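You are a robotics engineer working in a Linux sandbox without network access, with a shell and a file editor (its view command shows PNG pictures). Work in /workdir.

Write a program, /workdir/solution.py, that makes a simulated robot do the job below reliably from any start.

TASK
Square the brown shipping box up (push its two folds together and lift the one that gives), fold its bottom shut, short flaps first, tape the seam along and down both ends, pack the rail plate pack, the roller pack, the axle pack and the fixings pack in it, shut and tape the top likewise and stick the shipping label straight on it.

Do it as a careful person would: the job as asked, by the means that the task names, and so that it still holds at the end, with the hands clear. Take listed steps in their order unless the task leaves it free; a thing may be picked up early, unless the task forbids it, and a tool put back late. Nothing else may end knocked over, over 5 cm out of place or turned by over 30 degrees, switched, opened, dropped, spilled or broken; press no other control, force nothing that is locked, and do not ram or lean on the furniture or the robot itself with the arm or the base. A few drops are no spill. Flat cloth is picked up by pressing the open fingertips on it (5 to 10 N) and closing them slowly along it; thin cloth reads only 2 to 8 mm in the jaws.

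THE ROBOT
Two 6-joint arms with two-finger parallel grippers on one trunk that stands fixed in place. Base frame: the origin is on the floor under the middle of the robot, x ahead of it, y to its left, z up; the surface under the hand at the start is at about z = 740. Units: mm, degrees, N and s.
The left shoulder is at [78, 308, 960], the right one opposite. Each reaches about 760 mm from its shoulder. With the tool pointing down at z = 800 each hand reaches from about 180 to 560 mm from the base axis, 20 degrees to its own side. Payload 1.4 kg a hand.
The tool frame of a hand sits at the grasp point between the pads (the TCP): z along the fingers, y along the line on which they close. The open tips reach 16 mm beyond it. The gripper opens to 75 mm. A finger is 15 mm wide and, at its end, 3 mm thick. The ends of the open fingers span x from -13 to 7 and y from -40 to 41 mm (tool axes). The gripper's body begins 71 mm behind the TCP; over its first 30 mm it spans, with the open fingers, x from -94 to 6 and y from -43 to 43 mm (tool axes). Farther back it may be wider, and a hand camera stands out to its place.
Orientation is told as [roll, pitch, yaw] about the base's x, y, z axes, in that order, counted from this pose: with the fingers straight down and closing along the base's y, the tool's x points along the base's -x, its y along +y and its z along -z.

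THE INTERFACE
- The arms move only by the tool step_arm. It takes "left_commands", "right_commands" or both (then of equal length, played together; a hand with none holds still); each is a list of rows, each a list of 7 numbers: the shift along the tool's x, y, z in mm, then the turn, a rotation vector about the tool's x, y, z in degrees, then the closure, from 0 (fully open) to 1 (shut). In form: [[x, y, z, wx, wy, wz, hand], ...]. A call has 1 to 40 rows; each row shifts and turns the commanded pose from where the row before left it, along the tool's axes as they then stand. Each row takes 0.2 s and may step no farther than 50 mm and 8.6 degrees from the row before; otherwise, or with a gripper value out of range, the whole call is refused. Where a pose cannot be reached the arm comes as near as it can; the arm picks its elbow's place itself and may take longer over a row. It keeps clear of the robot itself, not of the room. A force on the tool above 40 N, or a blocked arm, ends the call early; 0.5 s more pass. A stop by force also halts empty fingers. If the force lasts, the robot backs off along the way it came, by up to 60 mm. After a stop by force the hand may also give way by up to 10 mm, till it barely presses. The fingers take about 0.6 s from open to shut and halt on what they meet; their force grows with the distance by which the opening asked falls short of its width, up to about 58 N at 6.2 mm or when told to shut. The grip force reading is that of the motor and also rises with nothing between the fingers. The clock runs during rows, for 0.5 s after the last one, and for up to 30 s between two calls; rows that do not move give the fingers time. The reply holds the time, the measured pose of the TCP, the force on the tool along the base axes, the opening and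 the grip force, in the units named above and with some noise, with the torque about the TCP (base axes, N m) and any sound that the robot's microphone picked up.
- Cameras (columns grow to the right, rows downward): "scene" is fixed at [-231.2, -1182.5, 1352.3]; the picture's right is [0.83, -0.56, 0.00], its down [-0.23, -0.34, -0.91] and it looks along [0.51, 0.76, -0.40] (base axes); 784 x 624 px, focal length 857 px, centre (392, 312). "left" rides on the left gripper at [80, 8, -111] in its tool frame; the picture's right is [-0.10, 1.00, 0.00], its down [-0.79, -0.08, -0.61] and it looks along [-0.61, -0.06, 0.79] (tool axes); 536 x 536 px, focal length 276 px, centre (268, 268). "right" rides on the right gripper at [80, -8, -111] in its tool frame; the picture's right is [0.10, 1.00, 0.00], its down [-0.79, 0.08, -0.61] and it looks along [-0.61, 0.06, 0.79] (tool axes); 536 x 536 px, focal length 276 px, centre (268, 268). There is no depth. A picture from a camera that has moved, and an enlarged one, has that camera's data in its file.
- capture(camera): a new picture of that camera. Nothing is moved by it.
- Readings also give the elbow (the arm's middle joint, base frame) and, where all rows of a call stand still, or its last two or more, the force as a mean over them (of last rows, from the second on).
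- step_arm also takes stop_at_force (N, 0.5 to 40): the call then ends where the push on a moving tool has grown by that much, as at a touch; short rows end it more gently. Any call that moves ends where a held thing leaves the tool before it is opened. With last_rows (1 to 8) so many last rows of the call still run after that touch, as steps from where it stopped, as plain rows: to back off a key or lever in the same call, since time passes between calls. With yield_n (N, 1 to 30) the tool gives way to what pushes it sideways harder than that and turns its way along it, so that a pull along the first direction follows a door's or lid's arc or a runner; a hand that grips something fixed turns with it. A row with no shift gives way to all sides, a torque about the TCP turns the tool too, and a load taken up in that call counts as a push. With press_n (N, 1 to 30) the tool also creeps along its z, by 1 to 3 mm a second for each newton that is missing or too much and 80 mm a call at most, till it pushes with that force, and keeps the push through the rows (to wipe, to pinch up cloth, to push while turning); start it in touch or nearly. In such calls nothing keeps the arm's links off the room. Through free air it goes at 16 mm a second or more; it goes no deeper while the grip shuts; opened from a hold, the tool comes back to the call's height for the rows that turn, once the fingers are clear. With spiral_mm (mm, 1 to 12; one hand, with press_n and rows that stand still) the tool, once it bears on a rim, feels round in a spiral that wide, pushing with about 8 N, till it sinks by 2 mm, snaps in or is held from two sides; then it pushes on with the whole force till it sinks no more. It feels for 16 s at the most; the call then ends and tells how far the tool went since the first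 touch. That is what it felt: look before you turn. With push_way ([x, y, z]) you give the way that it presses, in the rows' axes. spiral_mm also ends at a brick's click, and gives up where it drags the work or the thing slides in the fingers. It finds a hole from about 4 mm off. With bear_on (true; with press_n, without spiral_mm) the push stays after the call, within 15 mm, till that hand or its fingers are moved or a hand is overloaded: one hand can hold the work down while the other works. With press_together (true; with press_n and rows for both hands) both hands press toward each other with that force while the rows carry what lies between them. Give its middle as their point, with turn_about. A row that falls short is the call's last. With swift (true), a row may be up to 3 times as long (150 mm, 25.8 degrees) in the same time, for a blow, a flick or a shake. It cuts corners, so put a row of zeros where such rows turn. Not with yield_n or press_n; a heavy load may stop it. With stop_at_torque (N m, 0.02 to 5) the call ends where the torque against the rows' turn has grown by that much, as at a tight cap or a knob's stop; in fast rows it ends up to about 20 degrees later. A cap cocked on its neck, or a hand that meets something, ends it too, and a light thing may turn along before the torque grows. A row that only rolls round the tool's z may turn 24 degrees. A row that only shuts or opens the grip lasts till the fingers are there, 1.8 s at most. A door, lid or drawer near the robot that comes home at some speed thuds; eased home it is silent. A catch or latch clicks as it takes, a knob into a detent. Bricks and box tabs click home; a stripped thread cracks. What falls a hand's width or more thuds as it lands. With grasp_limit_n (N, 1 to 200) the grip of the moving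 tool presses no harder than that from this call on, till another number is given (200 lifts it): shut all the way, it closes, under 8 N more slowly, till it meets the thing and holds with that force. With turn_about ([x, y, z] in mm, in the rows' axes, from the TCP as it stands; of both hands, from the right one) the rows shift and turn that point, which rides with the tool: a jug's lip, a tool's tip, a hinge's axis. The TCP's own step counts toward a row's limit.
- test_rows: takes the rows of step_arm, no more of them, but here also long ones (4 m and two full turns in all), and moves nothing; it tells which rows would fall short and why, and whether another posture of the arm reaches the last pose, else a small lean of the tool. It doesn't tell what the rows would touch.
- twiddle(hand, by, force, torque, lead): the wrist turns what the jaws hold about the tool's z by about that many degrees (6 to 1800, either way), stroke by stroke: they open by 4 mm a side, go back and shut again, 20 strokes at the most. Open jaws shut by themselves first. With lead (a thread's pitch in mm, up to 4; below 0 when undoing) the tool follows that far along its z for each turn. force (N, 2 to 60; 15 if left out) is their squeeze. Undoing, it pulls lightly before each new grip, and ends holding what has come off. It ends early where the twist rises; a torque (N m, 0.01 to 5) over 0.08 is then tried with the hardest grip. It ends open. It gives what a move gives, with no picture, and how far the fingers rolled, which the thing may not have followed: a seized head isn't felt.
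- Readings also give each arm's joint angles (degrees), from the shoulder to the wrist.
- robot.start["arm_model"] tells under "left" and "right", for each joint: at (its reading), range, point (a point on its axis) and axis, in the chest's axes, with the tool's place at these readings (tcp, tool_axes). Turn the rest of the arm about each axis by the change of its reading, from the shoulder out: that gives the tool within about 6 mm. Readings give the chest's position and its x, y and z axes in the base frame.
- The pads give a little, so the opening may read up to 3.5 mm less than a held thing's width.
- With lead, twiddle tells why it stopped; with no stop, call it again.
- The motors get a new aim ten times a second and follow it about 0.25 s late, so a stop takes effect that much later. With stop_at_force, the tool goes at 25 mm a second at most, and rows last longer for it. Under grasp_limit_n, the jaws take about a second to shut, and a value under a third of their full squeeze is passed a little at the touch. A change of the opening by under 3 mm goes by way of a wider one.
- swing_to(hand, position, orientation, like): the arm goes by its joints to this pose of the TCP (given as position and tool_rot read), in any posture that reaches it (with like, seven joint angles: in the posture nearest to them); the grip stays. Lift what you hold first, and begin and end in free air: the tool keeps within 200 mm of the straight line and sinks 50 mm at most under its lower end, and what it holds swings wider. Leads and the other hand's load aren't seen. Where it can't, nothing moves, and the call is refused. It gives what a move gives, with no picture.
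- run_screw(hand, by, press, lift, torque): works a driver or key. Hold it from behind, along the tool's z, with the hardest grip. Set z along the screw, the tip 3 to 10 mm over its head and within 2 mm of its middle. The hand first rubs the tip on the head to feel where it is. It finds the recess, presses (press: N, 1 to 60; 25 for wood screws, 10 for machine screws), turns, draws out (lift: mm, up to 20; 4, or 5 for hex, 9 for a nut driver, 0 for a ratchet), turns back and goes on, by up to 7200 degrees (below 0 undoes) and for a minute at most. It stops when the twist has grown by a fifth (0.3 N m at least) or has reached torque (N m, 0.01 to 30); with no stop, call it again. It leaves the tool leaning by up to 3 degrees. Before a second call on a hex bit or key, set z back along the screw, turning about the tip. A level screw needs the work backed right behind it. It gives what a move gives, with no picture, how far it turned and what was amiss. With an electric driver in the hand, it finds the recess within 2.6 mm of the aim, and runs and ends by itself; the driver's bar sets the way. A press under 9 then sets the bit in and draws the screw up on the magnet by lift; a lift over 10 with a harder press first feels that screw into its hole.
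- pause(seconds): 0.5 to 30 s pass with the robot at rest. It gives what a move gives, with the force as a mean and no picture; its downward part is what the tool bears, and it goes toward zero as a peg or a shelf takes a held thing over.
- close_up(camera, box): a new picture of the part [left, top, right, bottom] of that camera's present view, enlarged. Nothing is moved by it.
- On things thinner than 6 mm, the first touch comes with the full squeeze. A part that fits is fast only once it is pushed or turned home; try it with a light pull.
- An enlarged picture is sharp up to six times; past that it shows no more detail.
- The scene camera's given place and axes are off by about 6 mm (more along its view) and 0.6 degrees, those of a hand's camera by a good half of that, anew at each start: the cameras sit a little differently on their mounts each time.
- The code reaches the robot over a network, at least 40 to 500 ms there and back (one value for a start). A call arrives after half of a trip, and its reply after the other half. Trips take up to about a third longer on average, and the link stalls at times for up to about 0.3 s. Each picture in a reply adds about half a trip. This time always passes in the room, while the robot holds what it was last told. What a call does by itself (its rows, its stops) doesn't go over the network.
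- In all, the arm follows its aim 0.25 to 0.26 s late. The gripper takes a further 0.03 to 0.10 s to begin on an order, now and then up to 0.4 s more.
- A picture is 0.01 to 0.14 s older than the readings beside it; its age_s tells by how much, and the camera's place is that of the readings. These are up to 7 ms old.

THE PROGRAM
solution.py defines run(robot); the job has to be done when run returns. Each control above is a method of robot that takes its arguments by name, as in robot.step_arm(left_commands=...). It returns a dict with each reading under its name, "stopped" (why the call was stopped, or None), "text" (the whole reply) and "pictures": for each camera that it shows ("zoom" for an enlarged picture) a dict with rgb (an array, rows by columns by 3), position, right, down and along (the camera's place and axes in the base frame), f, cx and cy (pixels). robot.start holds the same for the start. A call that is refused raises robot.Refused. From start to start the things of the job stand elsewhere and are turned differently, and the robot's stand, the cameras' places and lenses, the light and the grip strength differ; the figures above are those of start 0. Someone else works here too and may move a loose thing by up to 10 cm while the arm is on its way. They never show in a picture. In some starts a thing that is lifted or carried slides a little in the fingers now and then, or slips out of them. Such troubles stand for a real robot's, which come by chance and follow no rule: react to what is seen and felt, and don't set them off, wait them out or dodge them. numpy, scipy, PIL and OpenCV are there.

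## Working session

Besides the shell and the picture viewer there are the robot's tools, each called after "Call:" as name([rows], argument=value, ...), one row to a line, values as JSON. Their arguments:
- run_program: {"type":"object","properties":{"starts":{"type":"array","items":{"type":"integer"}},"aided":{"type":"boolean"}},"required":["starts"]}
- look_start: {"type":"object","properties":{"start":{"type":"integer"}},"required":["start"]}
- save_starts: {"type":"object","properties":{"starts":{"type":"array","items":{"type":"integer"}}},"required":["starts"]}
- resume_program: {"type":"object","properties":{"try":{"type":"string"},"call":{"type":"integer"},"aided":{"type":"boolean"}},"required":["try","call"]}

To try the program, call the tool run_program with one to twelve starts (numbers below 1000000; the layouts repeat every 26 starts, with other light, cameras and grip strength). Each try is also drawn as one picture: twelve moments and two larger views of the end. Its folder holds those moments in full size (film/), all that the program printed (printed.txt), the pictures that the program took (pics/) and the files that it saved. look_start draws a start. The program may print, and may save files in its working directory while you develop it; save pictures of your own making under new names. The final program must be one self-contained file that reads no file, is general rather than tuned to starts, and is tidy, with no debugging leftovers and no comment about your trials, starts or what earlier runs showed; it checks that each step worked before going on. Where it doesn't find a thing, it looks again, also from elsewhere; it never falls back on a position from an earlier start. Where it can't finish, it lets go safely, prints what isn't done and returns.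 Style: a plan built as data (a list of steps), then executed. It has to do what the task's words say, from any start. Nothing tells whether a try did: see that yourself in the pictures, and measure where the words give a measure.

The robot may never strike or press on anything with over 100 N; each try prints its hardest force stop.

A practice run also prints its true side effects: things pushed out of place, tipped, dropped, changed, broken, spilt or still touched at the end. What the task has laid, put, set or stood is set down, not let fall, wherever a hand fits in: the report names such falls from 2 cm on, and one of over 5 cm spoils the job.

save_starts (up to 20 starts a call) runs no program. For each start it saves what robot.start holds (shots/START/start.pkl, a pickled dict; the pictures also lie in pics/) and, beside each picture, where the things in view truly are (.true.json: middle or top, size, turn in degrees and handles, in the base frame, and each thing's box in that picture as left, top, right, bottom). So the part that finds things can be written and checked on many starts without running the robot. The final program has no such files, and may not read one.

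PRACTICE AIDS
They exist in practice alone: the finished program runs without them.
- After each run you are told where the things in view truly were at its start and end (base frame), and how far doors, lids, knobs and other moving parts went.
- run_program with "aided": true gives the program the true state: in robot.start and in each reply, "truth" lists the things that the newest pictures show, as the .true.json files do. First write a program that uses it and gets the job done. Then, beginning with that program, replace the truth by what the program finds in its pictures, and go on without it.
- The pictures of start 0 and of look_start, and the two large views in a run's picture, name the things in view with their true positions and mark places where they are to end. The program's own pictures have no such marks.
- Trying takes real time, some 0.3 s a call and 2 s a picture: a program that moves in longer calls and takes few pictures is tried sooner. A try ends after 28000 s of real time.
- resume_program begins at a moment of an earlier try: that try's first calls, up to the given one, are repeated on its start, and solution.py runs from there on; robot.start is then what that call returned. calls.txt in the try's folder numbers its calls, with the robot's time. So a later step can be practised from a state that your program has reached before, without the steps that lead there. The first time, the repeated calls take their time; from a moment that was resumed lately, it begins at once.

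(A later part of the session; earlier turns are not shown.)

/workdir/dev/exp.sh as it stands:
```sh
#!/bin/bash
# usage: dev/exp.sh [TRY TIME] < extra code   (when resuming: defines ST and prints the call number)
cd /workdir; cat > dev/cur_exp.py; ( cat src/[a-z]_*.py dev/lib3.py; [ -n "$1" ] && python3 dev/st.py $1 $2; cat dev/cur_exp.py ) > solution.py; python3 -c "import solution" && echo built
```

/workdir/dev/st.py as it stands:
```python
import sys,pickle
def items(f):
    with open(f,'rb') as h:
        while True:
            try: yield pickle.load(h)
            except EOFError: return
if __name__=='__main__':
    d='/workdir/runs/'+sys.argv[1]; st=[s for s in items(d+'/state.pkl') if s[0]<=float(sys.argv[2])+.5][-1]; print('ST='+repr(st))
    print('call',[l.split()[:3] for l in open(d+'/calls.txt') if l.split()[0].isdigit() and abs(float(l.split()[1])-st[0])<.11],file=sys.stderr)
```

```bash
cd /workdir && cp -r src src_v8 && echo | dev/exp.sh && ls && wc -l src/*.py
```

```text
built
__pycache__
dev
pics
runs
shots
solution.py
src
src_old
src_v1
src_v2
src_v3
src_v4
src_v5
src_v6
src_v7
src_v8
start0
tmp
   121 src/a_geom.py
   191 src/b_body.py
   218 src/c_rig.py
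   117 src/d_things.py
   194 src/e_sight.py
   110 src/f_eyes.py
   158 src/g_find.py
   124 src/h_look.py
   252 src/j_packs.py
   116 src/k_square.py
   125 src/l_carry.py
   168 src/m_flaps.py
   351 src/n_tape.py
   115 src/o_label.py
   110 src/z_plan.py
  2470 total
```

```bash
cd /workdir && cat src/a_geom.py src/b_body.py src/c_rig.py
```

```text
import itertools
import math
import re

import cv2
import numpy as np
from scipy.linalg import block_diag
from scipy.spatial.transform import Rotation

# ---------------------------------------------------------------- geometry
# Poses are 4 x 4 matrices in the base frame; lengths are mm, angles degrees.

SIDES = ("left", "right")
TABLE = 740.0
EX, EY, EZ = np.eye(3)
TOOL_DOWN = np.diag([-1.0, 1.0, -1.0])


def vec(*values):
    return np.array(values, float)


def norm(v):
    return math.hypot(*v)


def unit(v):
    return np.asarray(v, float) / max(norm(v), 1e-9)


def sin(angle):
    return math.sin(math.radians(angle))


def cos(angle):
    return math.cos(math.radians(angle))


def heading(v):
    return math.degrees(math.atan2(v[1], v[0]))


def wrap(angle, period=360.0):
    return (angle + period / 2) % period - period / 2


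def turn(axis, angle):
    return from_rotvec(unit(axis) * angle)


def from_rotvec(w):
    return cv2.Rodrigues(np.radians(np.asarray(w, float)))[0]


def to_rotvec(rot):
    return np.degrees(Rotation.from_matrix(rot).as_rotvec())


def pose(point=(0, 0, 0), rot=None):
    m = np.eye(4)
    m[:3, 3] = point
    if rot is not None:
        m[:3, :3] = rot
    return m


def small_pose(six):
    return pose(six[:3], from_rotvec(six[3:]))


def flat_pose(x, y, z, yaw):
    return pose((x, y, z), turn(EZ, yaw))


def inverse(m):
    return pose(-m[:3, :3].T @ m[:3, 3], m[:3, :3].T)


def apply(m, points):
    return np.asarray(points, float) @ m[:3, :3].T + m[:3, 3]


def shifted(m, by):
    return pose(m[:3, 3] + by, m[:3, :3])


def blend(a, b, share):
    w = to_rotvec(a[:3, :3].T @ b[:3, :3])
    return pose(a[:3, 3] + share * (b[:3, 3] - a[:3, 3]), a[:3, :3] @ from_rotvec(share * w))


def gap(a, b):
    """Distance and angle between two poses."""
    return norm(a[:3, 3] - b[:3, 3]), norm(to_rotvec(a[:3, :3].T @ b[:3, :3]))


def strayed(a, b, distance, angle):
    return bool(np.any(np.greater(gap(a, b), (distance, angle))))


def tool_axes(along, closing):
    """Tool orientation with the fingers along one direction, closing as nearly as can be along another."""
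    z = unit(along)
    y = unit(np.asarray(closing, float) - np.dot(closing, z) * z)
    return np.column_stack([np.cross(y, z), y, z])


def pointing(lean_x, lean_y, roll):
    """Tool pointing down and toward +x and +y by two angles; at roll 0 it closes along x with its camera toward -y."""
    along = unit((math.tan(math.radians(lean_x)), math.tan(math.radians(lean_y)), -1))
    return turn(along, -roll) @ tool_axes(along, -EX)


def level(v):
    return vec(v[0], v[1], 0)


def ramp(value, at, gives):
    return float(np.interp(value, at, gives))


# ---------------------------------------------------------------- the arms
# Joints: base, shoulder, elbow, wrist pitch, wrist yaw, roll; both arms are counted in the same sense.

ARM_BASE = {"left": vec(60, 300, 960), "right": vec(60, -300, 960)}
SHOULDER_OUT, UPPER_ARM, FOREARM, FOREARM_RISE, WRIST_LINK = 20.0, 264.0, 245.0, 60.0, 74.0
WRIST_IN_TOOL = vec(-44.0, 0.0, -166.3)
TIP = vec(-1, 0, 16)
JOINT_LOW = vec(-148, -88, 31, -88, -88, -118)  # with a straighter elbow the force readings run wild
JOINT_HIGH = vec(148, 118, 175, 88, 88, 118)
JOINT_ZERO = vec(0, 0, 90, 0, 0, 0)
ARM_CHAIN = [(vec(0, 0, 0), EZ), (vec(SHOULDER_OUT, 0, 0), EY), (vec(0, 0, UPPER_ARM), EY),
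             (vec(FOREARM, 0, FOREARM_RISE), EY), (vec(WRIST_LINK, 0, 0), EZ), (vec(0, 0, 0), EX)]
TOOL_ON_WRIST = pose((166.3, 0, -44.0), np.array([[0, 0, 1.0], [0, 1, 0], [-1, 0, 0]]))
GIVE = np.degrees(1 / vec(80, 80, 80, 10, 10, 10))  # degrees per N m by which a joint trails its command
MOST_LEAD = 88.0  # an arm that trails its command by much more counts as blocked
FLEX = vec(0, 0.09, 0.04, 0.85, 0.85, 0.85)  # degrees per N m by which a link bends, unseen by the readings
USUAL_ERRORS = vec(0, -0.4, 0.2, *np.zeros(7), -1, *np.zeros(7))

# An arm is a set of balls: x, y, z in the tool frame, and radius.
FINGER_BALLS = np.array([(3, 1, 13, 3), (-6, 1, 13, 3), (2, 2, -5, 5), (-22, 2, -5, 5), (0, 6, -25, 8),
                         (-42, 5, -25, 8), (-3, 13, -46, 11), (-48, 13, -46, 11), (-86, 4, -46, 9)], float)
HAND_BALLS = np.array([(-44, 0, -90, 35), (-44, 0, -128, 33), (-44, 0, -166, 37), (-20, 35, -66, 16),
                       (-20, -35, -66, 16), (-68, 35, -66, 16), (-68, -35, -66, 16), (88, 0, -120, 19),
                       (55, 0, -110, 9), (20, 0, -100, 9)], float)
FINGER_COUNT = 2 * len(FINGER_BALLS)
HAND_COUNT = FINGER_COUNT + len(HAND_BALLS)
ARM_COUNT = HAND_COUNT + 12


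def solve_joints(tool):
    """Joint angles for a tool pose, given from the arm's base, and how far the arm is from full stretch."""
    wrist = apply(tool, WRIST_IN_TOOL)
    base = heading(wrist)
    plane = turn(EZ, base)
    along = plane.T @ tool[:3, 2]
    yaw = math.degrees(math.asin(min(1.0, max(-1.0, along[1]))))
    dip = wrap(heading((along[0], -along[2])) - 45) + 45
    out = math.hypot(wrist[0], wrist[1]) - SHOULDER_OUT - WRIST_LINK * cos(dip)
    up = wrist[2] + WRIST_LINK * sin(dip)
    span, fore = math.hypot(out, up), math.hypot(FOREARM, FOREARM_RISE)
    used = min(max(span, 20.0), UPPER_ARM + fore - 0.01)
    inner = math.degrees(math.acos((UPPER_ARM ** 2 + used ** 2 - fore ** 2) / (2 * UPPER_ARM * used)))
    shoulder = heading((up, out)) - inner
    fore_dip = heading((FOREARM, FOREARM_RISE)) - heading(vec(out, up) - UPPER_ARM * vec(sin(shoulder), cos(shoulder)))
    roll_frame = (plane @ turn(EY, dip) @ turn(EZ, yaw)).T @ tool[:3, 1]
    joints = vec(base, shoulder, 90 + fore_dip - shoulder, dip - fore_dip, yaw, heading(roll_frame[1:]))
    return joints, UPPER_ARM + fore - span


def chain(base, joints):
    """Tool pose, and a point and the direction of each joint's axis."""
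    m, points, axes = base, [], []
    for (offset, axis), angle in zip(ARM_CHAIN, joints - JOINT_ZERO):
        m = m @ pose(offset, from_rotvec(axis * angle))
        points.append(m[:3, 3])
        axes.append(m[:3, :3] @ axis)
    return m @ TOOL_ON_WRIST, np.array(points), np.array(axes)


def torques(points, axes, at, force):
    """Torque (N m) about each joint of a force that acts at a point."""
    return np.sum(np.cross(at - points, force) * axes, axis=1) / 1000


def sag(joints):
    """How far the links bend under their own weight."""
    tool, points, axes = chain(np.eye(4), joints)
    masses = [(6, 7, apply(tool, (-38, 0, -95))), (4, 4, points[4]), (3, 6.5, points[3]), (2, 11.5, points[2])]
    total = np.zeros(6)
    for count, weight, at in masses:
        arm = at - points[:count]
        total[:count] += weight * (arm[:, 0] * axes[:count, 1] - arm[:, 1] * axes[:count, 0]) / 1000
    return FLEX * total


class Load:
    """What a hand holds. The grip is the tool's pose in the thing's frame, in which its centre and balls are given too."""

    def __init__(self, name=None, grip=np.eye(4), weight=0.0, centre=(0, 0, 0), balls=()):
        self.name, self.grip, self.weight = name, grip, weight
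        self.centre, self.balls = apply(inverse(grip), centre), moved_balls(inverse(grip), np.reshape(balls, (-1, 4)))


class Arm:
    """One arm. Its errors are: six joint offsets, the shift and tilt of its base, and those of its camera."""

    def __init__(self, side):
        self.side, self.outward = side, -1.0 if side == "left" else 1.0
        self.opening, self.load = 75.0, Load()
        self.set_errors(USUAL_ERRORS)

    def set_errors(self, errors):
        self.errors = errors
        self.base = pose(ARM_BASE[self.side]) @ small_pose(errors[6:12])

    def joints(self, tool):
        return solve_joints(inverse(self.base) @ tool)[0]

    def tool(self, joints):
        return chain(self.base, joints)[0]

    def unwound(self, tool):
        """A pose, rolled back a little if it takes the last joint too near its limit."""
        roll = self.joints(tool)[5] - self.errors[5]
        back = np.sign(roll) * ramp(abs(roll) - JOINT_HIGH[5], (-8, 12), (0, -20))
        return tool @ pose(WRIST_IN_TOOL, turn(EZ, back)) @ pose(-WRIST_IN_TOOL)

    def true_pose(self, read):
        joints = solve_joints(shifted(read, -ARM_BASE[self.side]))[0] + self.errors[:6]
        return self.tool(joints + sag(joints))

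    def read_pose(self, true):
        joints = self.joints(true)
        return chain(pose(ARM_BASE[self.side]), np.clip(joints - sag(joints) - self.errors[:6], JOINT_LOW, JOINT_HIGH))[0]

    def strain(self, tool, force, at):
        """The joint angles at a pose, and their torques when a point of the tool exerts a force."""
        joints = self.joints(tool)
        _, points, axes = chain(self.base, joints)
        return joints, torques(points, axes, apply(tool, at), np.asarray(force, float))

    def pressing(self, tool, force, at=TIP):
        """The pose to ask for so that the soft arm, standing at the tool pose, exerts a force with one of its points."""
        joints, torque = self.strain(tool, force, at)
        lead = GIVE * torque
        return self.tool(joints + lead / max(1.0, gap(tool, self.tool(joints + lead))[0] / MOST_LEAD))

    def against_load(self, tool, give):
        """The pose that results where each joint yields to lifting the load by so many degrees per N m."""
        if not self.load.weight:
            return tool
        joints, torque = self.strain(tool, self.load.weight * EZ, self.load.centre)
        return self.tool(joints + give * torque)

    def shape(self, tool, opening=None):
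        """The balls of the arm (fingers, hand, links, load), and the room left to its limits and to itself."""
        joints, slack = solve_joints(inverse(self.base) @ tool)
        _, points, axes = chain(self.base, joints)
        shoulder, elbow, pitch, wrist = points[1:5]
        finger = FINGER_BALLS + (0, (self.opening if opening is None else opening) / 2, 0, 0)
        hand = np.vstack([np.stack([finger, finger * (1, -1, 1, 1)], axis=1).reshape(-1, 4), HAND_BALLS])
        bend = elbow + turn(axes[1], joints[1] + joints[2] - 90) @ EZ * FOREARM_RISE
        links = [(*(wrist + 55 * axes[4]), 34), (*(wrist + 82 * axes[4]), 35), (*pitch, 42)]
        links += [(*(pitch + share * (bend - pitch)), 34) for share in (0.25, 0.5, 0.75, 1.0)]
        links += [(*(elbow + share * (shoulder - elbow)), radius)
                  for share, radius in ((0, 50), (0.3, 38), (0.55, 38), (0.8, 40), (1, 50))]
        balls = np.vstack([moved_balls(tool, hand), links, moved_balls(tool, self.load.balls)])
        carried = np.delete(balls, np.s_[HAND_COUNT:ARM_COUNT], axis=0)
        read = joints - self.errors[:6]
        spare = min(np.delete(read - JOINT_LOW, 2).min(), np.min(JOINT_HIGH - read), slack / 2 - 2, between(carried, np.array(links[-4:])) - 10)
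        return balls, float(spare)


# ---------------------------------------------------------------- room
# Everything that is not an arm is a block: a pose and three half sizes.

def moved_balls(frame, balls):
    return np.column_stack([apply(frame, balls[:, :3]), balls[:, 3]])


def between(some, others):
    """Room between two sets of balls."""
    return float(np.min(np.linalg.norm(some[:, None, :3] - others[:, :3], axis=2) - some[:, 3:] - others[:, 3]))


def block(frame, low, high):
    low, high = vec(*low), vec(*high)
    return frame @ pose((low + high) / 2), (high - low) / 2


def speckle(solid):
    """Balls of no size all over a block."""
    frame, half = solid
    grid = np.stack(np.meshgrid(*[np.linspace(-size, size, int(size / 13) + 2) for size in half], 0), axis=-1).reshape(-1, 4)
    return moved_balls(frame, grid[np.any(np.abs(grid[:, :3]) > half - 0.01, axis=1)])


def clearances(balls, blocks):
    """Room between each ball and the nearest block; below zero inside one."""
    if not blocks:
        return np.full(len(balls), 999.0)
    frames, halves = np.array([b[0] for b in blocks]), np.array([b[1] for b in blocks])
    beyond = np.abs((balls[None, :, :3] - frames[:, None, :3, 3]) @ frames[:, :3, :3]) - halves[:, None]
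    return (np.linalg.norm(np.maximum(beyond, 0), axis=2) + np.minimum(beyond.max(axis=2), 0)).min(axis=0) - balls[:, 3]


TABLE_BLOCK = block(np.eye(4), (-300, -1500, 0), (1500, 1500, TABLE))
STAND_BLOCKS = [block(np.eye(4), (-400, -450, 800), (160, 450, 862)), block(np.eye(4), (-400, -450, 0), (115, 450, 800)),
                block(np.eye(4), (-60, -35, 0), (15, 35, 1700))]


# ---------------------------------------------------------------- moving

class Trouble(Exception):
    """A step did not go as it should."""


def tip_at(point, axes, at=TIP):
    """The tool pose that has these axes and puts one of the tool's points at a place."""
    return pose(np.asarray(point, float) - axes @ at, axes)


def posture_room(arm, cases, opening, enough=-1e9):
    """The least room over cases of a tool pose, blocks and maybe the other arm's balls; the fingertips may touch."""
    least = 99.0
    for tool, blocks, *others in cases:
        balls, spare = arm.shape(tool, opening)
        room = clearances(balls, blocks)
        least = min(least, 2 * spare, room[FINGER_COUNT:ARM_COUNT].min(), 2 * room[8:FINGER_COUNT].min() + 18, 4 * room[4:8].min() + 40,
                    *(between(balls, other) - 10 for other in others))
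        if least < enough:
            break
    return least


def best_posture(arm, cases, spans, opening=0.0, tries=100):
    """Seeks the numbers whose cases leave an arm ample room; spans holds the least, the usual and the most of each."""
    chance, (low, usual, high) = np.random.default_rng(0), np.array(spans, float).T

    def merit(numbers, enough=-1e9):
        oddness = 4 * norm((numbers - usual) / (high - low))
        return min(30, posture_room(arm, cases(*numbers), opening, enough + oddness)) - oddness

    found = []
    for numbers in [usual] + sorted(chance.uniform(low, high, (tries, len(low))), key=lambda seed: -merit(seed, -40))[:2]:
        best = merit(numbers)
        for spread in np.linspace(0.16, 0.01, tries):
            trial = np.clip(numbers + (high - low) * chance.normal(0, spread, len(low)) * (chance.random(len(low)) < 0.6), low, high)
            gained = merit(trial, best)
            if gained > best:
                numbers, best = trial, gained
        found.append((numbers, best))
    return max(found, key=lambda pair: pair[1])


def choose(arm, cases, spans, opening=0.0, tries=100):
    numbers, room = best_posture(arm, cases, spans, opening, tries)
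    if room < -8:
        raise Trouble("the %s arm has no room for this" % arm.side)
    return numbers


class Rig:
    """Moves the arms. Poses given to it and by it are true ones; it turns them into what the motors read."""

    def __init__(self, robot):
        self.robot, self.reply = robot, robot.pause(seconds=0.5)
        self.left, self.right = self.arms = Arm("left"), Arm("right")
        self.command, self.aim, self.squeeze, self.adrift = {}, {}, {}, set()
        for arm in self.arms:
            arm.opening = self.width(arm)
            self.squeeze[arm] = self.reply[arm.side + "_finger_force"] > 8
            self.take_over(arm)

    def other(self, arm):
        return self.right if arm is self.left else self.left

    def read(self, arm):
        roll, pitch, yaw = self.reply[arm.side + "_tool_rot"]
        return pose(self.reply[arm.side + "_position"], turn(EZ, yaw) @ turn(EY, pitch) @ turn(EX, roll) @ TOOL_DOWN)

    def at(self, arm):
        return arm.against_load(arm.true_pose(self.read(arm)), -FLEX)

    def tip(self, arm):
        return apply(self.at(arm), TIP)

    def force(self, arm):
        return vec(*self.reply[arm.side + "_wrist_force"])

    def width(self, arm):
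        return self.reply[arm.side + "_width"]

    def take_over(self, arm):
        self.aim[arm] = self.at(arm)
        self.command[arm] = arm.against_load(self.read(arm), GIVE)

    def anchor(self, arm):
        """Rows count from the last command, which a stop leaves uncertain; a swing makes it known again."""
        angles = Rotation.from_matrix(self.command[arm][:3, :3] @ TOOL_DOWN).as_euler("xyz", degrees=True)
        self.adrift.discard(arm)
        self.reply = self.robot.swing_to(hand=arm.side, position=self.command[arm][:3, 3].tolist(), orientation=angles.tolist(),
                                         like=self.reply[arm.side + "_joint angles"])

    def wait(self, seconds):
        self.reply = self.robot.pause(seconds=seconds)

    def rows(self, arm, poses):
        """Rows that lead an arm through poses, and the commands before and after each."""
        commands, rows = [self.command[arm]], []
        closure = 1.0 if self.squeeze[arm] else min(1.0, max(0.0, 1 - arm.opening / 75))
        for tool in poses:
            step = inverse(commands[-1]) @ arm.read_pose(arm.against_load(tool, GIVE + FLEX))
            six = np.append(step[:3, 3], to_rotvec(step[:3, :3]))
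            six /= max(1.0, norm(six[:3]) / 49.5, norm(six[3:]) / 8.5)
            rows.append([float(value) for value in six] + [closure])
            commands.append(commands[-1] @ small_pose(six))
        return rows, commands

    def in_steps(self, paths, speed, spin):
        """The paths of the arms, cut into equally many rows."""
        paths = {arm: [self.aim[arm]] + (path if isinstance(path, list) else [path]) for arm, path in paths.items()}
        length = max(len(path) for path in paths.values())
        paths = {arm: path + path[-1:] * (length - len(path)) for arm, path in paths.items()}
        fine = {arm: [] for arm in paths}
        for i in range(1, length):
            gaps = np.max([gap(path[i - 1], path[i]) for path in paths.values()], axis=0)
            count = max(1, math.ceil(max(gaps / (0.2 * speed, 0.2 * spin))))
            for arm, path in paths.items():
                fine[arm] += [blend(path[i - 1], path[i], (k + 1) / count) for k in range(count)]
        return fine

    def move(self, paths, speed=100.0, spin=30.0, rest=0, **options):
        """Leads arms along straight lines through poses; paths maps each arm to a pose or a list of them."""
        fine = {arm: path + path[-1:] * rest for arm, path in self.in_steps(paths, speed, spin).items()}
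        for first in range(0, max(len(path) for path in fine.values()), 40):
            plans = {arm: self.rows(arm, path[first:first + 40]) for arm, path in fine.items()}
            self.reply = self.robot.step_arm(**{arm.side + "_commands": rows for arm, (rows, _) in plans.items()}, **options)
            stop, short = self.reply["stopped"], re.search(r"out of reach.*?row (\d+)", self.reply["text"])
            for arm, (rows, commands) in plans.items():
                done = int(short[1]) if short else len(rows)
                self.command[arm], self.aim[arm] = commands[done], fine[arm][first + done - 1]
            for arm in self.arms if stop else ():
                if "(%s hand): the held thing left" % arm.side in stop:
                    arm.load = Load()
                self.take_over(arm)
            if stop or short:
                self.adrift.update(self.arms)
                raise Trouble(stop or "a pose was out of reach")

    def jaws(self, arm, opening, rest=2):
        arm.opening, self.squeeze[arm] = opening, False
        self.move({arm: self.aim[arm]}, rest=rest)

    def grip(self, arm, force):
        """Shuts the jaws on something and tells their width."""
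        self.squeeze[arm] = True
        self.move({arm: self.aim[arm]}, rest=4, grasp_limit_n=force)
        arm.opening = self.width(arm)
        return arm.opening

    def settle(self, arm, goal):
        """Makes up for what a free hand trails by; returns that correction, to be put before later poses."""
        trim = goal @ inverse(self.at(arm)) @ self.aim[arm] @ inverse(goal)
        if gap(trim @ goal, goal)[0] > 25:
            raise Trouble("a hand is held back by something")
        self.move({arm: trim @ goal}, speed=40, rest=1)
        return trim

    def room(self, arm, tool, blocks, others=None):
        """The least room that an arm has at a pose."""
        balls, spare = arm.shape(tool)
        room = min(4 * spare, clearances(balls, blocks).min())
        return room if others is None else min(room, between(balls, others) - 15)

    def route(self, arm, goal, blocks, margin=18.0):
        """Joint angles along a free way to a goal, or None."""
        others = self.other(arm).shape(self.at(self.other(arm)))[0]
        ends = [self.aim[arm], goal]
        rooms = [self.room(arm, end, blocks, others) for end in ends]
        if rooms[1] < -5:
            return None

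        def roomy(tool):
            room = self.room(arm, tool, blocks, others)
            return room >= margin or any(room >= there - 3 + 0.15 * np.dot(gap(tool, end), (1, 2)) for end, there in zip(ends, rooms))

        def spread(a, b):
            return [a + (b - a) * share for share in np.linspace(0, 1, int(np.max(np.abs(b - a) * (3, 3, 3, 2, 2, 1)) / 7) + 2)[1:]]

        def free(a, b):
            points = spread(a, b)
            return all(roomy(arm.tool(joints)) for joints in points[::-4] + points)

        trees = [[[arm.joints(end)]] for end in ends]
        chance = np.random.default_rng(0)
        for attempt in range(-1, 240):
            side = attempt % 2
            way = trees[side][0]
            if attempt >= 0:
                way = trees[side][0 if attempt < 8 else chance.integers(len(trees[side]))]
                tool = arm.tool(way[-1])
                if attempt < 8:
                    step = arm.joints(shifted(tool, (60 * EZ, 130 * EZ, -70 * tool[:3, 2], 200 * EZ - 60 * EX)[attempt // 2]))
                else:
                    step = way[-1] + chance.uniform(0, 0.6) * (trees[1 - side][0][0] - way[-1]) + chance.normal(0, 18, 6) - (0, 10, 0, 0, 0, 0)
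                if not free(way[-1], step):
                    continue
                way = way + [step]
                trees[side].append(way)
            for rest in sorted(trees[1 - side], key=lambda other: norm(other[-1] - way[-1]))[:3]:
                if free(way[-1], rest[-1]):
                    whole = rest + way[::-1] if side else way + rest[::-1]
                    return whole[:1] + [joints for a, b in zip(whole, whole[1:]) for joints in spread(a, b)]
        return None

    def travel(self, arm, goal, blocks, opening=None):
        """Takes one arm through free air to a pose."""
        if opening is not None:
            arm.opening, self.squeeze[arm] = opening, False
        way = self.route(arm, goal, blocks) or self.route(arm, goal, blocks, margin=6.0)
        if way is None:
            raise Trouble("there is no free way for the %s arm" % arm.side)
        poses, row = [arm.tool(joints) for joints in way], (32, 6.5) if arm.load.weight else (46, 8)
        marks = np.cumsum([0] + [max(np.divide(gap(a, b), row)) + 1e-6 for a, b in zip(poses, poses[1:])])
        stops = np.append(np.linspace(0, marks[-1], math.ceil(marks[-1]) + 1)[1:-1], (max(0, marks[-1] - 0.3), marks[-1]))
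        self.move({arm: [arm.tool(vec(*(np.interp(stop, marks, angles) for angles in np.transpose(way)))) for stop in stops]}, 247, 42.4, rest=1)
```

```bash
cd /workdir && cat src/d_things.py src/h_look.py src/z_plan.py
```

```text
# ---------------------------------------------------------------- the things

CARD, FLAP = 3.5, 85.0
HALF_LENGTH, HALF_WIDTH, HALF_DEPTH = 120.0, 85.0, 50.7  # from the box's middle to its creases
END_WALL = HALF_LENGTH + CARD
# A flap: the way its wall faces, that wall's distance from the middle, half the flap's width, and how much lower it is creased.
FLAPS = {"left": (180, HALF_LENGTH, 82, CARD), "right": (0, HALF_LENGTH, 82, CARD),
         "far": (90, HALF_WIDTH, 117, 0), "near": (-90, HALF_WIDTH, 117, 0)}
SHORT_REST, LONG_REST = 90.0, 53.0  # where creased flaps spring back to
FOLDS = [(0, 0, 0), (SHORT_REST, 0, 0), (SHORT_REST, LONG_REST, 0), (SHORT_REST, LONG_REST, LONG_REST), (SHORT_REST, 90, 90)]
FLAT_ENDS = (-HALF_LENGTH - 2, HALF_LENGTH + 2 * HALF_WIDTH)
PACKS = {"rail plate": vec(155, 43, 28), "roller": vec(82, 44, 30), "axle": vec(74, 40, 22), "fixings": vec(70, 46, 34)}
LABEL, LABEL_HEIGHT = vec(114, 76), 75.0
GUN_HEIGHT, HUB = 29.0, vec(-103, 62, 25)
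GUN_OVER = pose((0, 72, 0), turn(EX, 180))  # half a turn about its handle
GUN_BALLS = np.array([(0, 0, 15, 13), (0, 0, -15, 13), (-35, 15, 0, 28), (-80, 60, 0, 32), (-104, 85, 0, 32),
                      (-128, 60, 0, 32), (-104, 35, 0, 32), (-230, 36, 0, 18), (-275, 36, 0, 18)], float)


def face_up(frame):
    return frame[2, 2] > 0.5


class Box:
    """The box. Its frame lies on the table under its middle, x along it to the right and y away from the robot.

    Turns counts how often it has been rolled away from the robot by a quarter turn. The upper flaps are those on top or,
    while it lies on a wall, those toward the robot; 0 is open and 90 shut. Skew is how far its walls fall short of square.
    """

    def __init__(self, frame, turns=0, upper=None, lower=None, skew=0.0):
        self.frame, self.turns, self.lying, self.skew = frame, turns, turns % 2 == 0, skew
        self.upper, self.lower = dict(upper or dict.fromkeys(FLAPS, 0.0)), dict(lower or dict.fromkeys(FLAPS, 0.0))

    def moved(self, frame, tumbled=False):
        if tumbled and not self.lying:
            return Box(frame, self.turns + 1, self.lower, self.upper, -self.skew)
        return Box(frame, self.turns + tumbled, self.upper, self.lower, self.skew)

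    def folded(self, short, far, near):
        return Box(self.frame, self.turns, dict(left=short, right=short, far=far, near=near), self.lower, self.skew)

    @property
    def height(self):
        return HALF_WIDTH * cos(self.skew) + CARD if self.lying else HALF_DEPTH + (1.5 if self.lower["near"] > 45 else FLAP)

    @property
    def top(self):
        return self.height + HALF_DEPTH + CARD

    @property
    def middle(self):
        return self.frame @ pose(self.height * EZ, turn(EX, 90 * self.lying))

    @property
    def base(self):
        """The frame under the wall on which it lies."""
        return self.frame @ pose(-HALF_WIDTH * sin(self.skew) * EX)

    def flap(self, name, angle, lower=False):
        """The frame of a flap: on its crease, with x out of its outer face and z toward its edge."""
        facing, distance, _, drop = FLAPS[name]
        end = self.middle @ pose(rot=turn(EX, 180 * lower)) @ pose((HALF_DEPTH - drop) * EZ, turn(EZ, facing))
        skewed = turn(EZ, self.skew if lower else -self.skew)
        return end @ (pose(distance * EX, skewed) if drop else pose(distance * skewed @ EX)) @ pose(rot=turn(EY, -angle))

    def blocks(self, **angles):
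        blocks = []
        for name, (_, _, half, drop) in FLAPS.items():
            blocks.append(block(self.flap(name, 0), (0, -half - 3, drop - 2 * HALF_DEPTH), (CARD, half + 3, drop)))
            for frame in (self.flap(name, angles.get(name, self.upper[name])), self.flap(name, self.lower[name], lower=True)):
                blocks.append(block(frame, (0, -half, 0), (CARD, half, FLAP)))
        return blocks

    def hull(self):
        """Balls of no size all over it, in the frame of its middle."""
        local = apply(inverse(self.middle), np.vstack(corners(self.blocks())))
        return speckle(block(np.eye(4), local.min(axis=0), local.max(axis=0)))


def tube(base, angle):
    """The box lying on a wall, with its short walls raised by an angle."""
    return Box(base @ pose(HALF_WIDTH * cos(angle) * EX), skew=90 - max(angle, 2))


class Scene:
    """Where the things were last seen or put; doubts are other states in which the box may have been left.

    A pack's frame is its middle, with x along it; the gun's is its roller, with x toward the nose and y toward the blade;
    the feeder's lies under its label, with x along that; the instruction board's is the middle of its foot.
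    """

    def __init__(self):
        self.front_edge = self.left_edge = self.box = self.box_home = self.gun = self.gun_home = self.feeder = self.board = None
        self.packs, self.doubts = {}, []

    @property
    def table(self):
        """Which part of a map is the table."""
        return (MAP_X > self.front_edge) & (MAP_Y < self.left_edge)

    def fixtures(self):
        return [block(self.feeder, (-34, -60, 0), (86, 60, LABEL_HEIGHT)),
                block(self.board @ pose(rot=turn(EY, 27)), (-3, -215, -60), (170, 215, 305))]

    def blocks(self, *without):
        """What stands in the arms' way."""
        things = {"table": [TABLE_BLOCK], "fixtures": STAND_BLOCKS + self.fixtures(),
                  "label": [block(self.feeder, (*-LABEL / 2, 0), (*LABEL / 2, LABEL_HEIGHT + 1))],
                  **{name: [(frame, PACKS[name] / 2)] for name, frame in self.packs.items()}}
        if self.gun is not None:
            things["gun"] = [block(self.gun, (-160, -12, -GUN_HEIGHT), (12, 114, GUN_HEIGHT)), block(self.gun, (-290, 26, -16), (-160, 46, 16))]
        if self.box is not None:
            things["box"] = self.box.blocks()
        return [each for name, blocks in things.items() if name not in without for each in blocks]


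# ---------------------------------------------------------------- looking

# Joint angles. Those of the survey differ enough to show up the errors of all joints; the lookouts are high above everything.
SURVEY = {"left": [(-30, 42, 52, 76, -39, 103), (-65, 25, 109, 19, 28, 95), (-26, 28, 129, -53, -37, 83),
                   (-49, -20, 148, -15, 14, 22), (-32, 25, 136, -57, -67, -65), (-52, 47, 55, 58, -10, -72), (19, -10, 113, 80, -41, -90)],
          "right": [(-28, 41, 74, 80, 28, -53), (-69, -7, 147, -1, 65, -95), (-33, 26, 113, 53, 58, 98),
                    (43, -16, 97, 79, -29, 102), (56, -6, 147, 9, -51, 89), (51, 30, 97, 71, -46, -94)]}
LOOKOUTS = {"left": [(-8, -3, 81, 77, 0, 0), (-35, -10, 80, 76, 0, 0), (19, -10, 111, 79, -41, -90), (5, 12, 70, 70, -40, 60),
                     (-20, -15, 103, 66, 25, 67), (13, -18, 89, 78, -26, -92)],
            "right": [(-25, -3, 81, 77, 0, 0), (15, -10, 80, 76, 0, 0), (45, -15, 107, 73, -30, -101), (-50, 25, 70, 55, 45, -60),
                      (-60, 5, 75, 70, 15, 0), (-18, -17, 108, 76, -18, -35)]}
# Where things may stand before they have been seen.
UNSEEN = STAND_BLOCKS + [block(np.eye(4), (130, -1500, 0), (1500, 1500, 830)), block(np.eye(4), (615, -1500, 0), (1500, 1500, 1020)),
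                         block(np.eye(4), (-500, 560, 0), (1500, 1500, 2000))]


def lookout(arm, number=0):
    return arm.tool(LOOKOUTS[arm.side][number] + arm.errors[:6])


def obstacles(job, arm):
    return UNSEEN if job.scene.feeder is None else job.scene.blocks(arm.load.name)


def make_way(job, arm):
    """Takes the other arm out of this one's way."""
    other = job.rig.other(arm)
    if strayed(job.rig.aim[other], lookout(other), 20, 5):
        job.rig.travel(other, lookout(other), job.scene.blocks())


def views(job, first, roam=True):
    """Some pictures, then ever more new ones: from where the cameras are and, if the hands may roam, from the lookouts."""
    yield first
    yield [job.eyes.shoot(arm) for arm in (None, *job.rig.arms)]
    pictures = []
    for number in range(len(LOOKOUTS["left"]) * roam):
        for arm in job.rig.arms:
            job.rig.travel(arm, lookout(arm, number), obstacles(job, arm), 0 if number and not job.rig.squeeze[arm] else None)
        pictures += [job.eyes.shoot(arm) for arm in (None, *job.rig.arms)]
        yield pictures


def seek(job, name, first, finder, roam=True):
    for pictures in views(job, first, roam):
        found = finder(pictures)
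        if found is not None:
            return found
    raise Trouble("the %s is not to be seen" % name)


def peer(job, arm, point, way):
    """A picture of a point by an arm's camera, from as near to one direction as the arm can come."""
    rig, blocks, chance = job.rig, job.scene.blocks(), np.random.default_rng(0)
    others = rig.other(arm).shape(rig.at(rig.other(arm)))[0]
    for spread in np.linspace(0, 0.6, 900):
        out = unit(unit(way) + chance.normal(0, spread, 3))
        tool = pose(point + chance.uniform(230, 360) * out, tool_axes(-out, chance.normal(size=3)) @ turn(EX, -22)) @ inverse(MOUNTS[arm.side])
        if rig.room(arm, tool, blocks, others) > 25:
            rig.travel(arm, tool, blocks)
            break
    return job.eyes.shoot(arm)


def close_look(job, blocks):
    return job.eyes.look(np.vstack([speckle(each) for each in blocks])[:, :3])


def see_pack(job, name, pictures=None, roam=True):
    scene = job.scene
    last = scene.packs.get(name, np.eye(4))
    found = seek(job, name + " pack", pictures or close_look(job, [(last, PACKS[name] / 2)]),
                 lambda pictures: find_pack(pictures, name, scene.blocks(name, "table", "label"), last, scene.table), roam)
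    scene.packs[name] = pose(found[:3, 3], turn(EZ, 180 * (found[:3, 0] @ last[:3, 0] < 0)) @ found[:3, :3])
    return scene.packs[name]


def see_gun(job, pictures=None, roam=True):
    scene = job.scene
    scene.gun = seek(job, "tape gun", pictures or job.eyes.look(apply(scene.gun, np.vstack(GUN_RED))),
                     lambda pictures: find_gun(pictures, scene.blocks("gun", "table"), scene.gun, scene.table), roam)
    return scene.gun


def see_box(job, pictures=None, roam=True):
    scene = job.scene
    scene.box = seek(job, "box", pictures or close_look(job, scene.box.blocks()),
                     lambda pictures: find_box(pictures, (scene.box, *scene.doubts), scene.blocks("box", "table")), roam)
    scene.doubts = []
    return scene.box


def expect_box(job):
    """Makes sure that the box still is as it was."""
    last, box = job.scene.box, see_box(job, roam=False)
    if strayed(last.frame, box.frame, 20, 7):
        raise Trouble("the box is no longer where it was")
    return box


def survey(job):
    """Looks at the table from many sides, which tells the errors of the arms and cameras and where everything is."""
    rig, eyes, scene = job.rig, job.eyes, job.scene
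    for arm in rig.arms:
        rig.travel(arm, lookout(arm), UNSEEN, 0)
    pictures = [eyes.shoot()]
    for arm in rig.arms:
        for joints in SURVEY[arm.side] + LOOKOUTS[arm.side][:1]:
            rig.travel(arm, arm.tool(vec(*joints)), UNSEEN)
            pictures.append(eyes.shoot(arm))
    pictures.append(eyes.shoot())
    flat = calibrate(eyes, pictures)
    if flat is None:
        raise Trouble("the flat box is not to be seen")
    table = top_view(pictures, bare_table, 0)
    scene.box, scene.board, (scene.front_edge, scene.left_edge) = tube(flat, 0), find_board(table, flat), find_table_edges(table)
    scene.feeder = seek(job, "label", pictures[1:-1], lambda pictures: find_feeder(pictures, None, scene.table))
    see_gun(job, pictures[1:-1])
    for name in PACKS:
        see_pack(job, name, pictures[1:-1])
    calibrate(eyes, pictures, scene.blocks("box", "table"))  # now it is known what hides parts of the box
    scene.gun_home = scene.gun


# ---------------------------------------------------------------- the plan

def put_gun_back(job):
    """Slides the gun to where it lay, or as near to that as the hand reaches."""
    scene = job.scene
    right_gun(job)
    inward, middle = unit(level(ARM_BASE["right"] - scene.gun_home[:3, 3])), pose((-130, 48, 0))
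    changes = sorted(itertools.product((0, 10, 20, 30), range(-20, 21, 5)), key=lambda change: norm(vec(*change) * (1, 2)))
    places = (shifted(scene.gun_home, shift * inward) @ middle @ pose(rot=turn(EZ, angle)) @ inverse(middle) for shift, angle in changes)
    goal = next((place for place in places if sliding_grip(job, place)[1] > 2), scene.gun_home)
    if strayed(scene.gun, goal, 20, 8):
        slide_gun(job, goal)
    if strayed(scene.gun @ middle, scene.gun_home @ middle, 45, 26):
        raise Trouble("the tape gun is not back in its place")


def hands_clear(job):
    for arm in job.rig.arms:
        job.rig.travel(arm, lookout(arm), obstacles(job, arm))
        if arm in job.rig.adrift:
            job.rig.anchor(arm)


def let_go(job):
    """Stops pressing, sets down what the hands hold and takes them clear."""
    rig, scene = job.rig, job.scene
    rig.move({arm: rig.at(arm) for arm in rig.arms}, rest=2)
    for arm in rig.arms:
        if arm.load.weight and rig.width(arm) < 12:
            arm.load = Load()
        if arm.load.name == "gun":
            lay_gun_down(job)
        elif arm.load.name in scene.packs:
            rig.travel(arm, above(scene.packs[arm.load.name] @ arm.load.grip), scene.blocks(arm.load.name))
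            release_pack(job, arm, scene.packs[arm.load.name])
        elif rig.squeeze[arm]:
            arm.load = Load()
            rig.jaws(arm, min(75, rig.width(arm) + 25))
    hands_clear(job)


def look_again(job):
    scene = job.scene
    if scene.gun_home is not None:
        pictures = [job.eyes.shoot(arm) for arm in (None, *job.rig.arms)]
        scene.doubts += [scene.box.folded(*fold) for fold in FOLDS if not scene.box.lying]
        see_box(job, pictures)
        job.manages(see_gun, pictures)
        for name in list(scene.packs):
            seen = job.manages(see_pack, name, pictures)
            if scene.box.turns == 3 and (not seen or np.all(np.abs(inverse(scene.box.frame) @ scene.packs[name])[:2, 3] < (HALF_LENGTH, HALF_WIDTH))):
                del scene.packs[name]  # it is looked for in the box later
        if not scene.box.lying and strayed(scene.box_home, scene.box.frame, 45, 10):
            job.manages(carry_box, scene.box_home)


def closing(end):
    return [("fold the %s's short flaps" % end, fold_short_flaps), ("turn the box for shutting its %s" % end, set_box_askew),
            ("fold the %s's long flaps" % end, fold_long_flaps), ("tape the %s" % end, tape_seam)]


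def packing(name):
    return [("put the %s pack in" % name, put_in_box, name), ("see that the %s pack lies right" % name, centre_in_box, name)]


PLAN = [("find the things", survey),
        ("move the packs out of the way", clear_work_place),
        ("square the box up", square_box),
        ("stand the box bottom up", turn_box, 1),
        *closing("bottom"),
        ("turn the box over", turn_box, 3),
        *[step for name in STACKS for step in packing(name)],
        *closing("top"),
        ("stick the label on", stick_label),
        ("see that the label is straight", check_label),
        ("put the tape gun back", put_gun_back),
        ("take the hands clear", hands_clear)]
ATTEMPTS = 6


class Job:
    def __init__(self, robot):
        self.rig, self.scene = Rig(robot), Scene()
        self.eyes = Eyes(self.rig)

    def manages(self, action, *arguments):
        try:
            action(self, *arguments)
        except (Trouble, self.rig.robot.Refused) as trouble:
            print("Trouble:", trouble)
            return False
        return True

    def gets_through(self, action, *arguments):
        """Tries a step several times, letting go and looking again in between."""
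        for _ in range(ATTEMPTS):
            if self.manages(action, *arguments):
                return True
            if not all(any(self.manages(remedy) for _ in range(3)) for remedy in (let_go, look_again)):
                break
        return False


def run(robot):
    job = Job(robot)
    for number, (_, *step) in enumerate(PLAN):
        if not job.gets_through(*step):
            print("Not done:", "; ".join(text for text, *_ in PLAN[number:]))
            return
    print("The box is packed, taped and labelled.")
```

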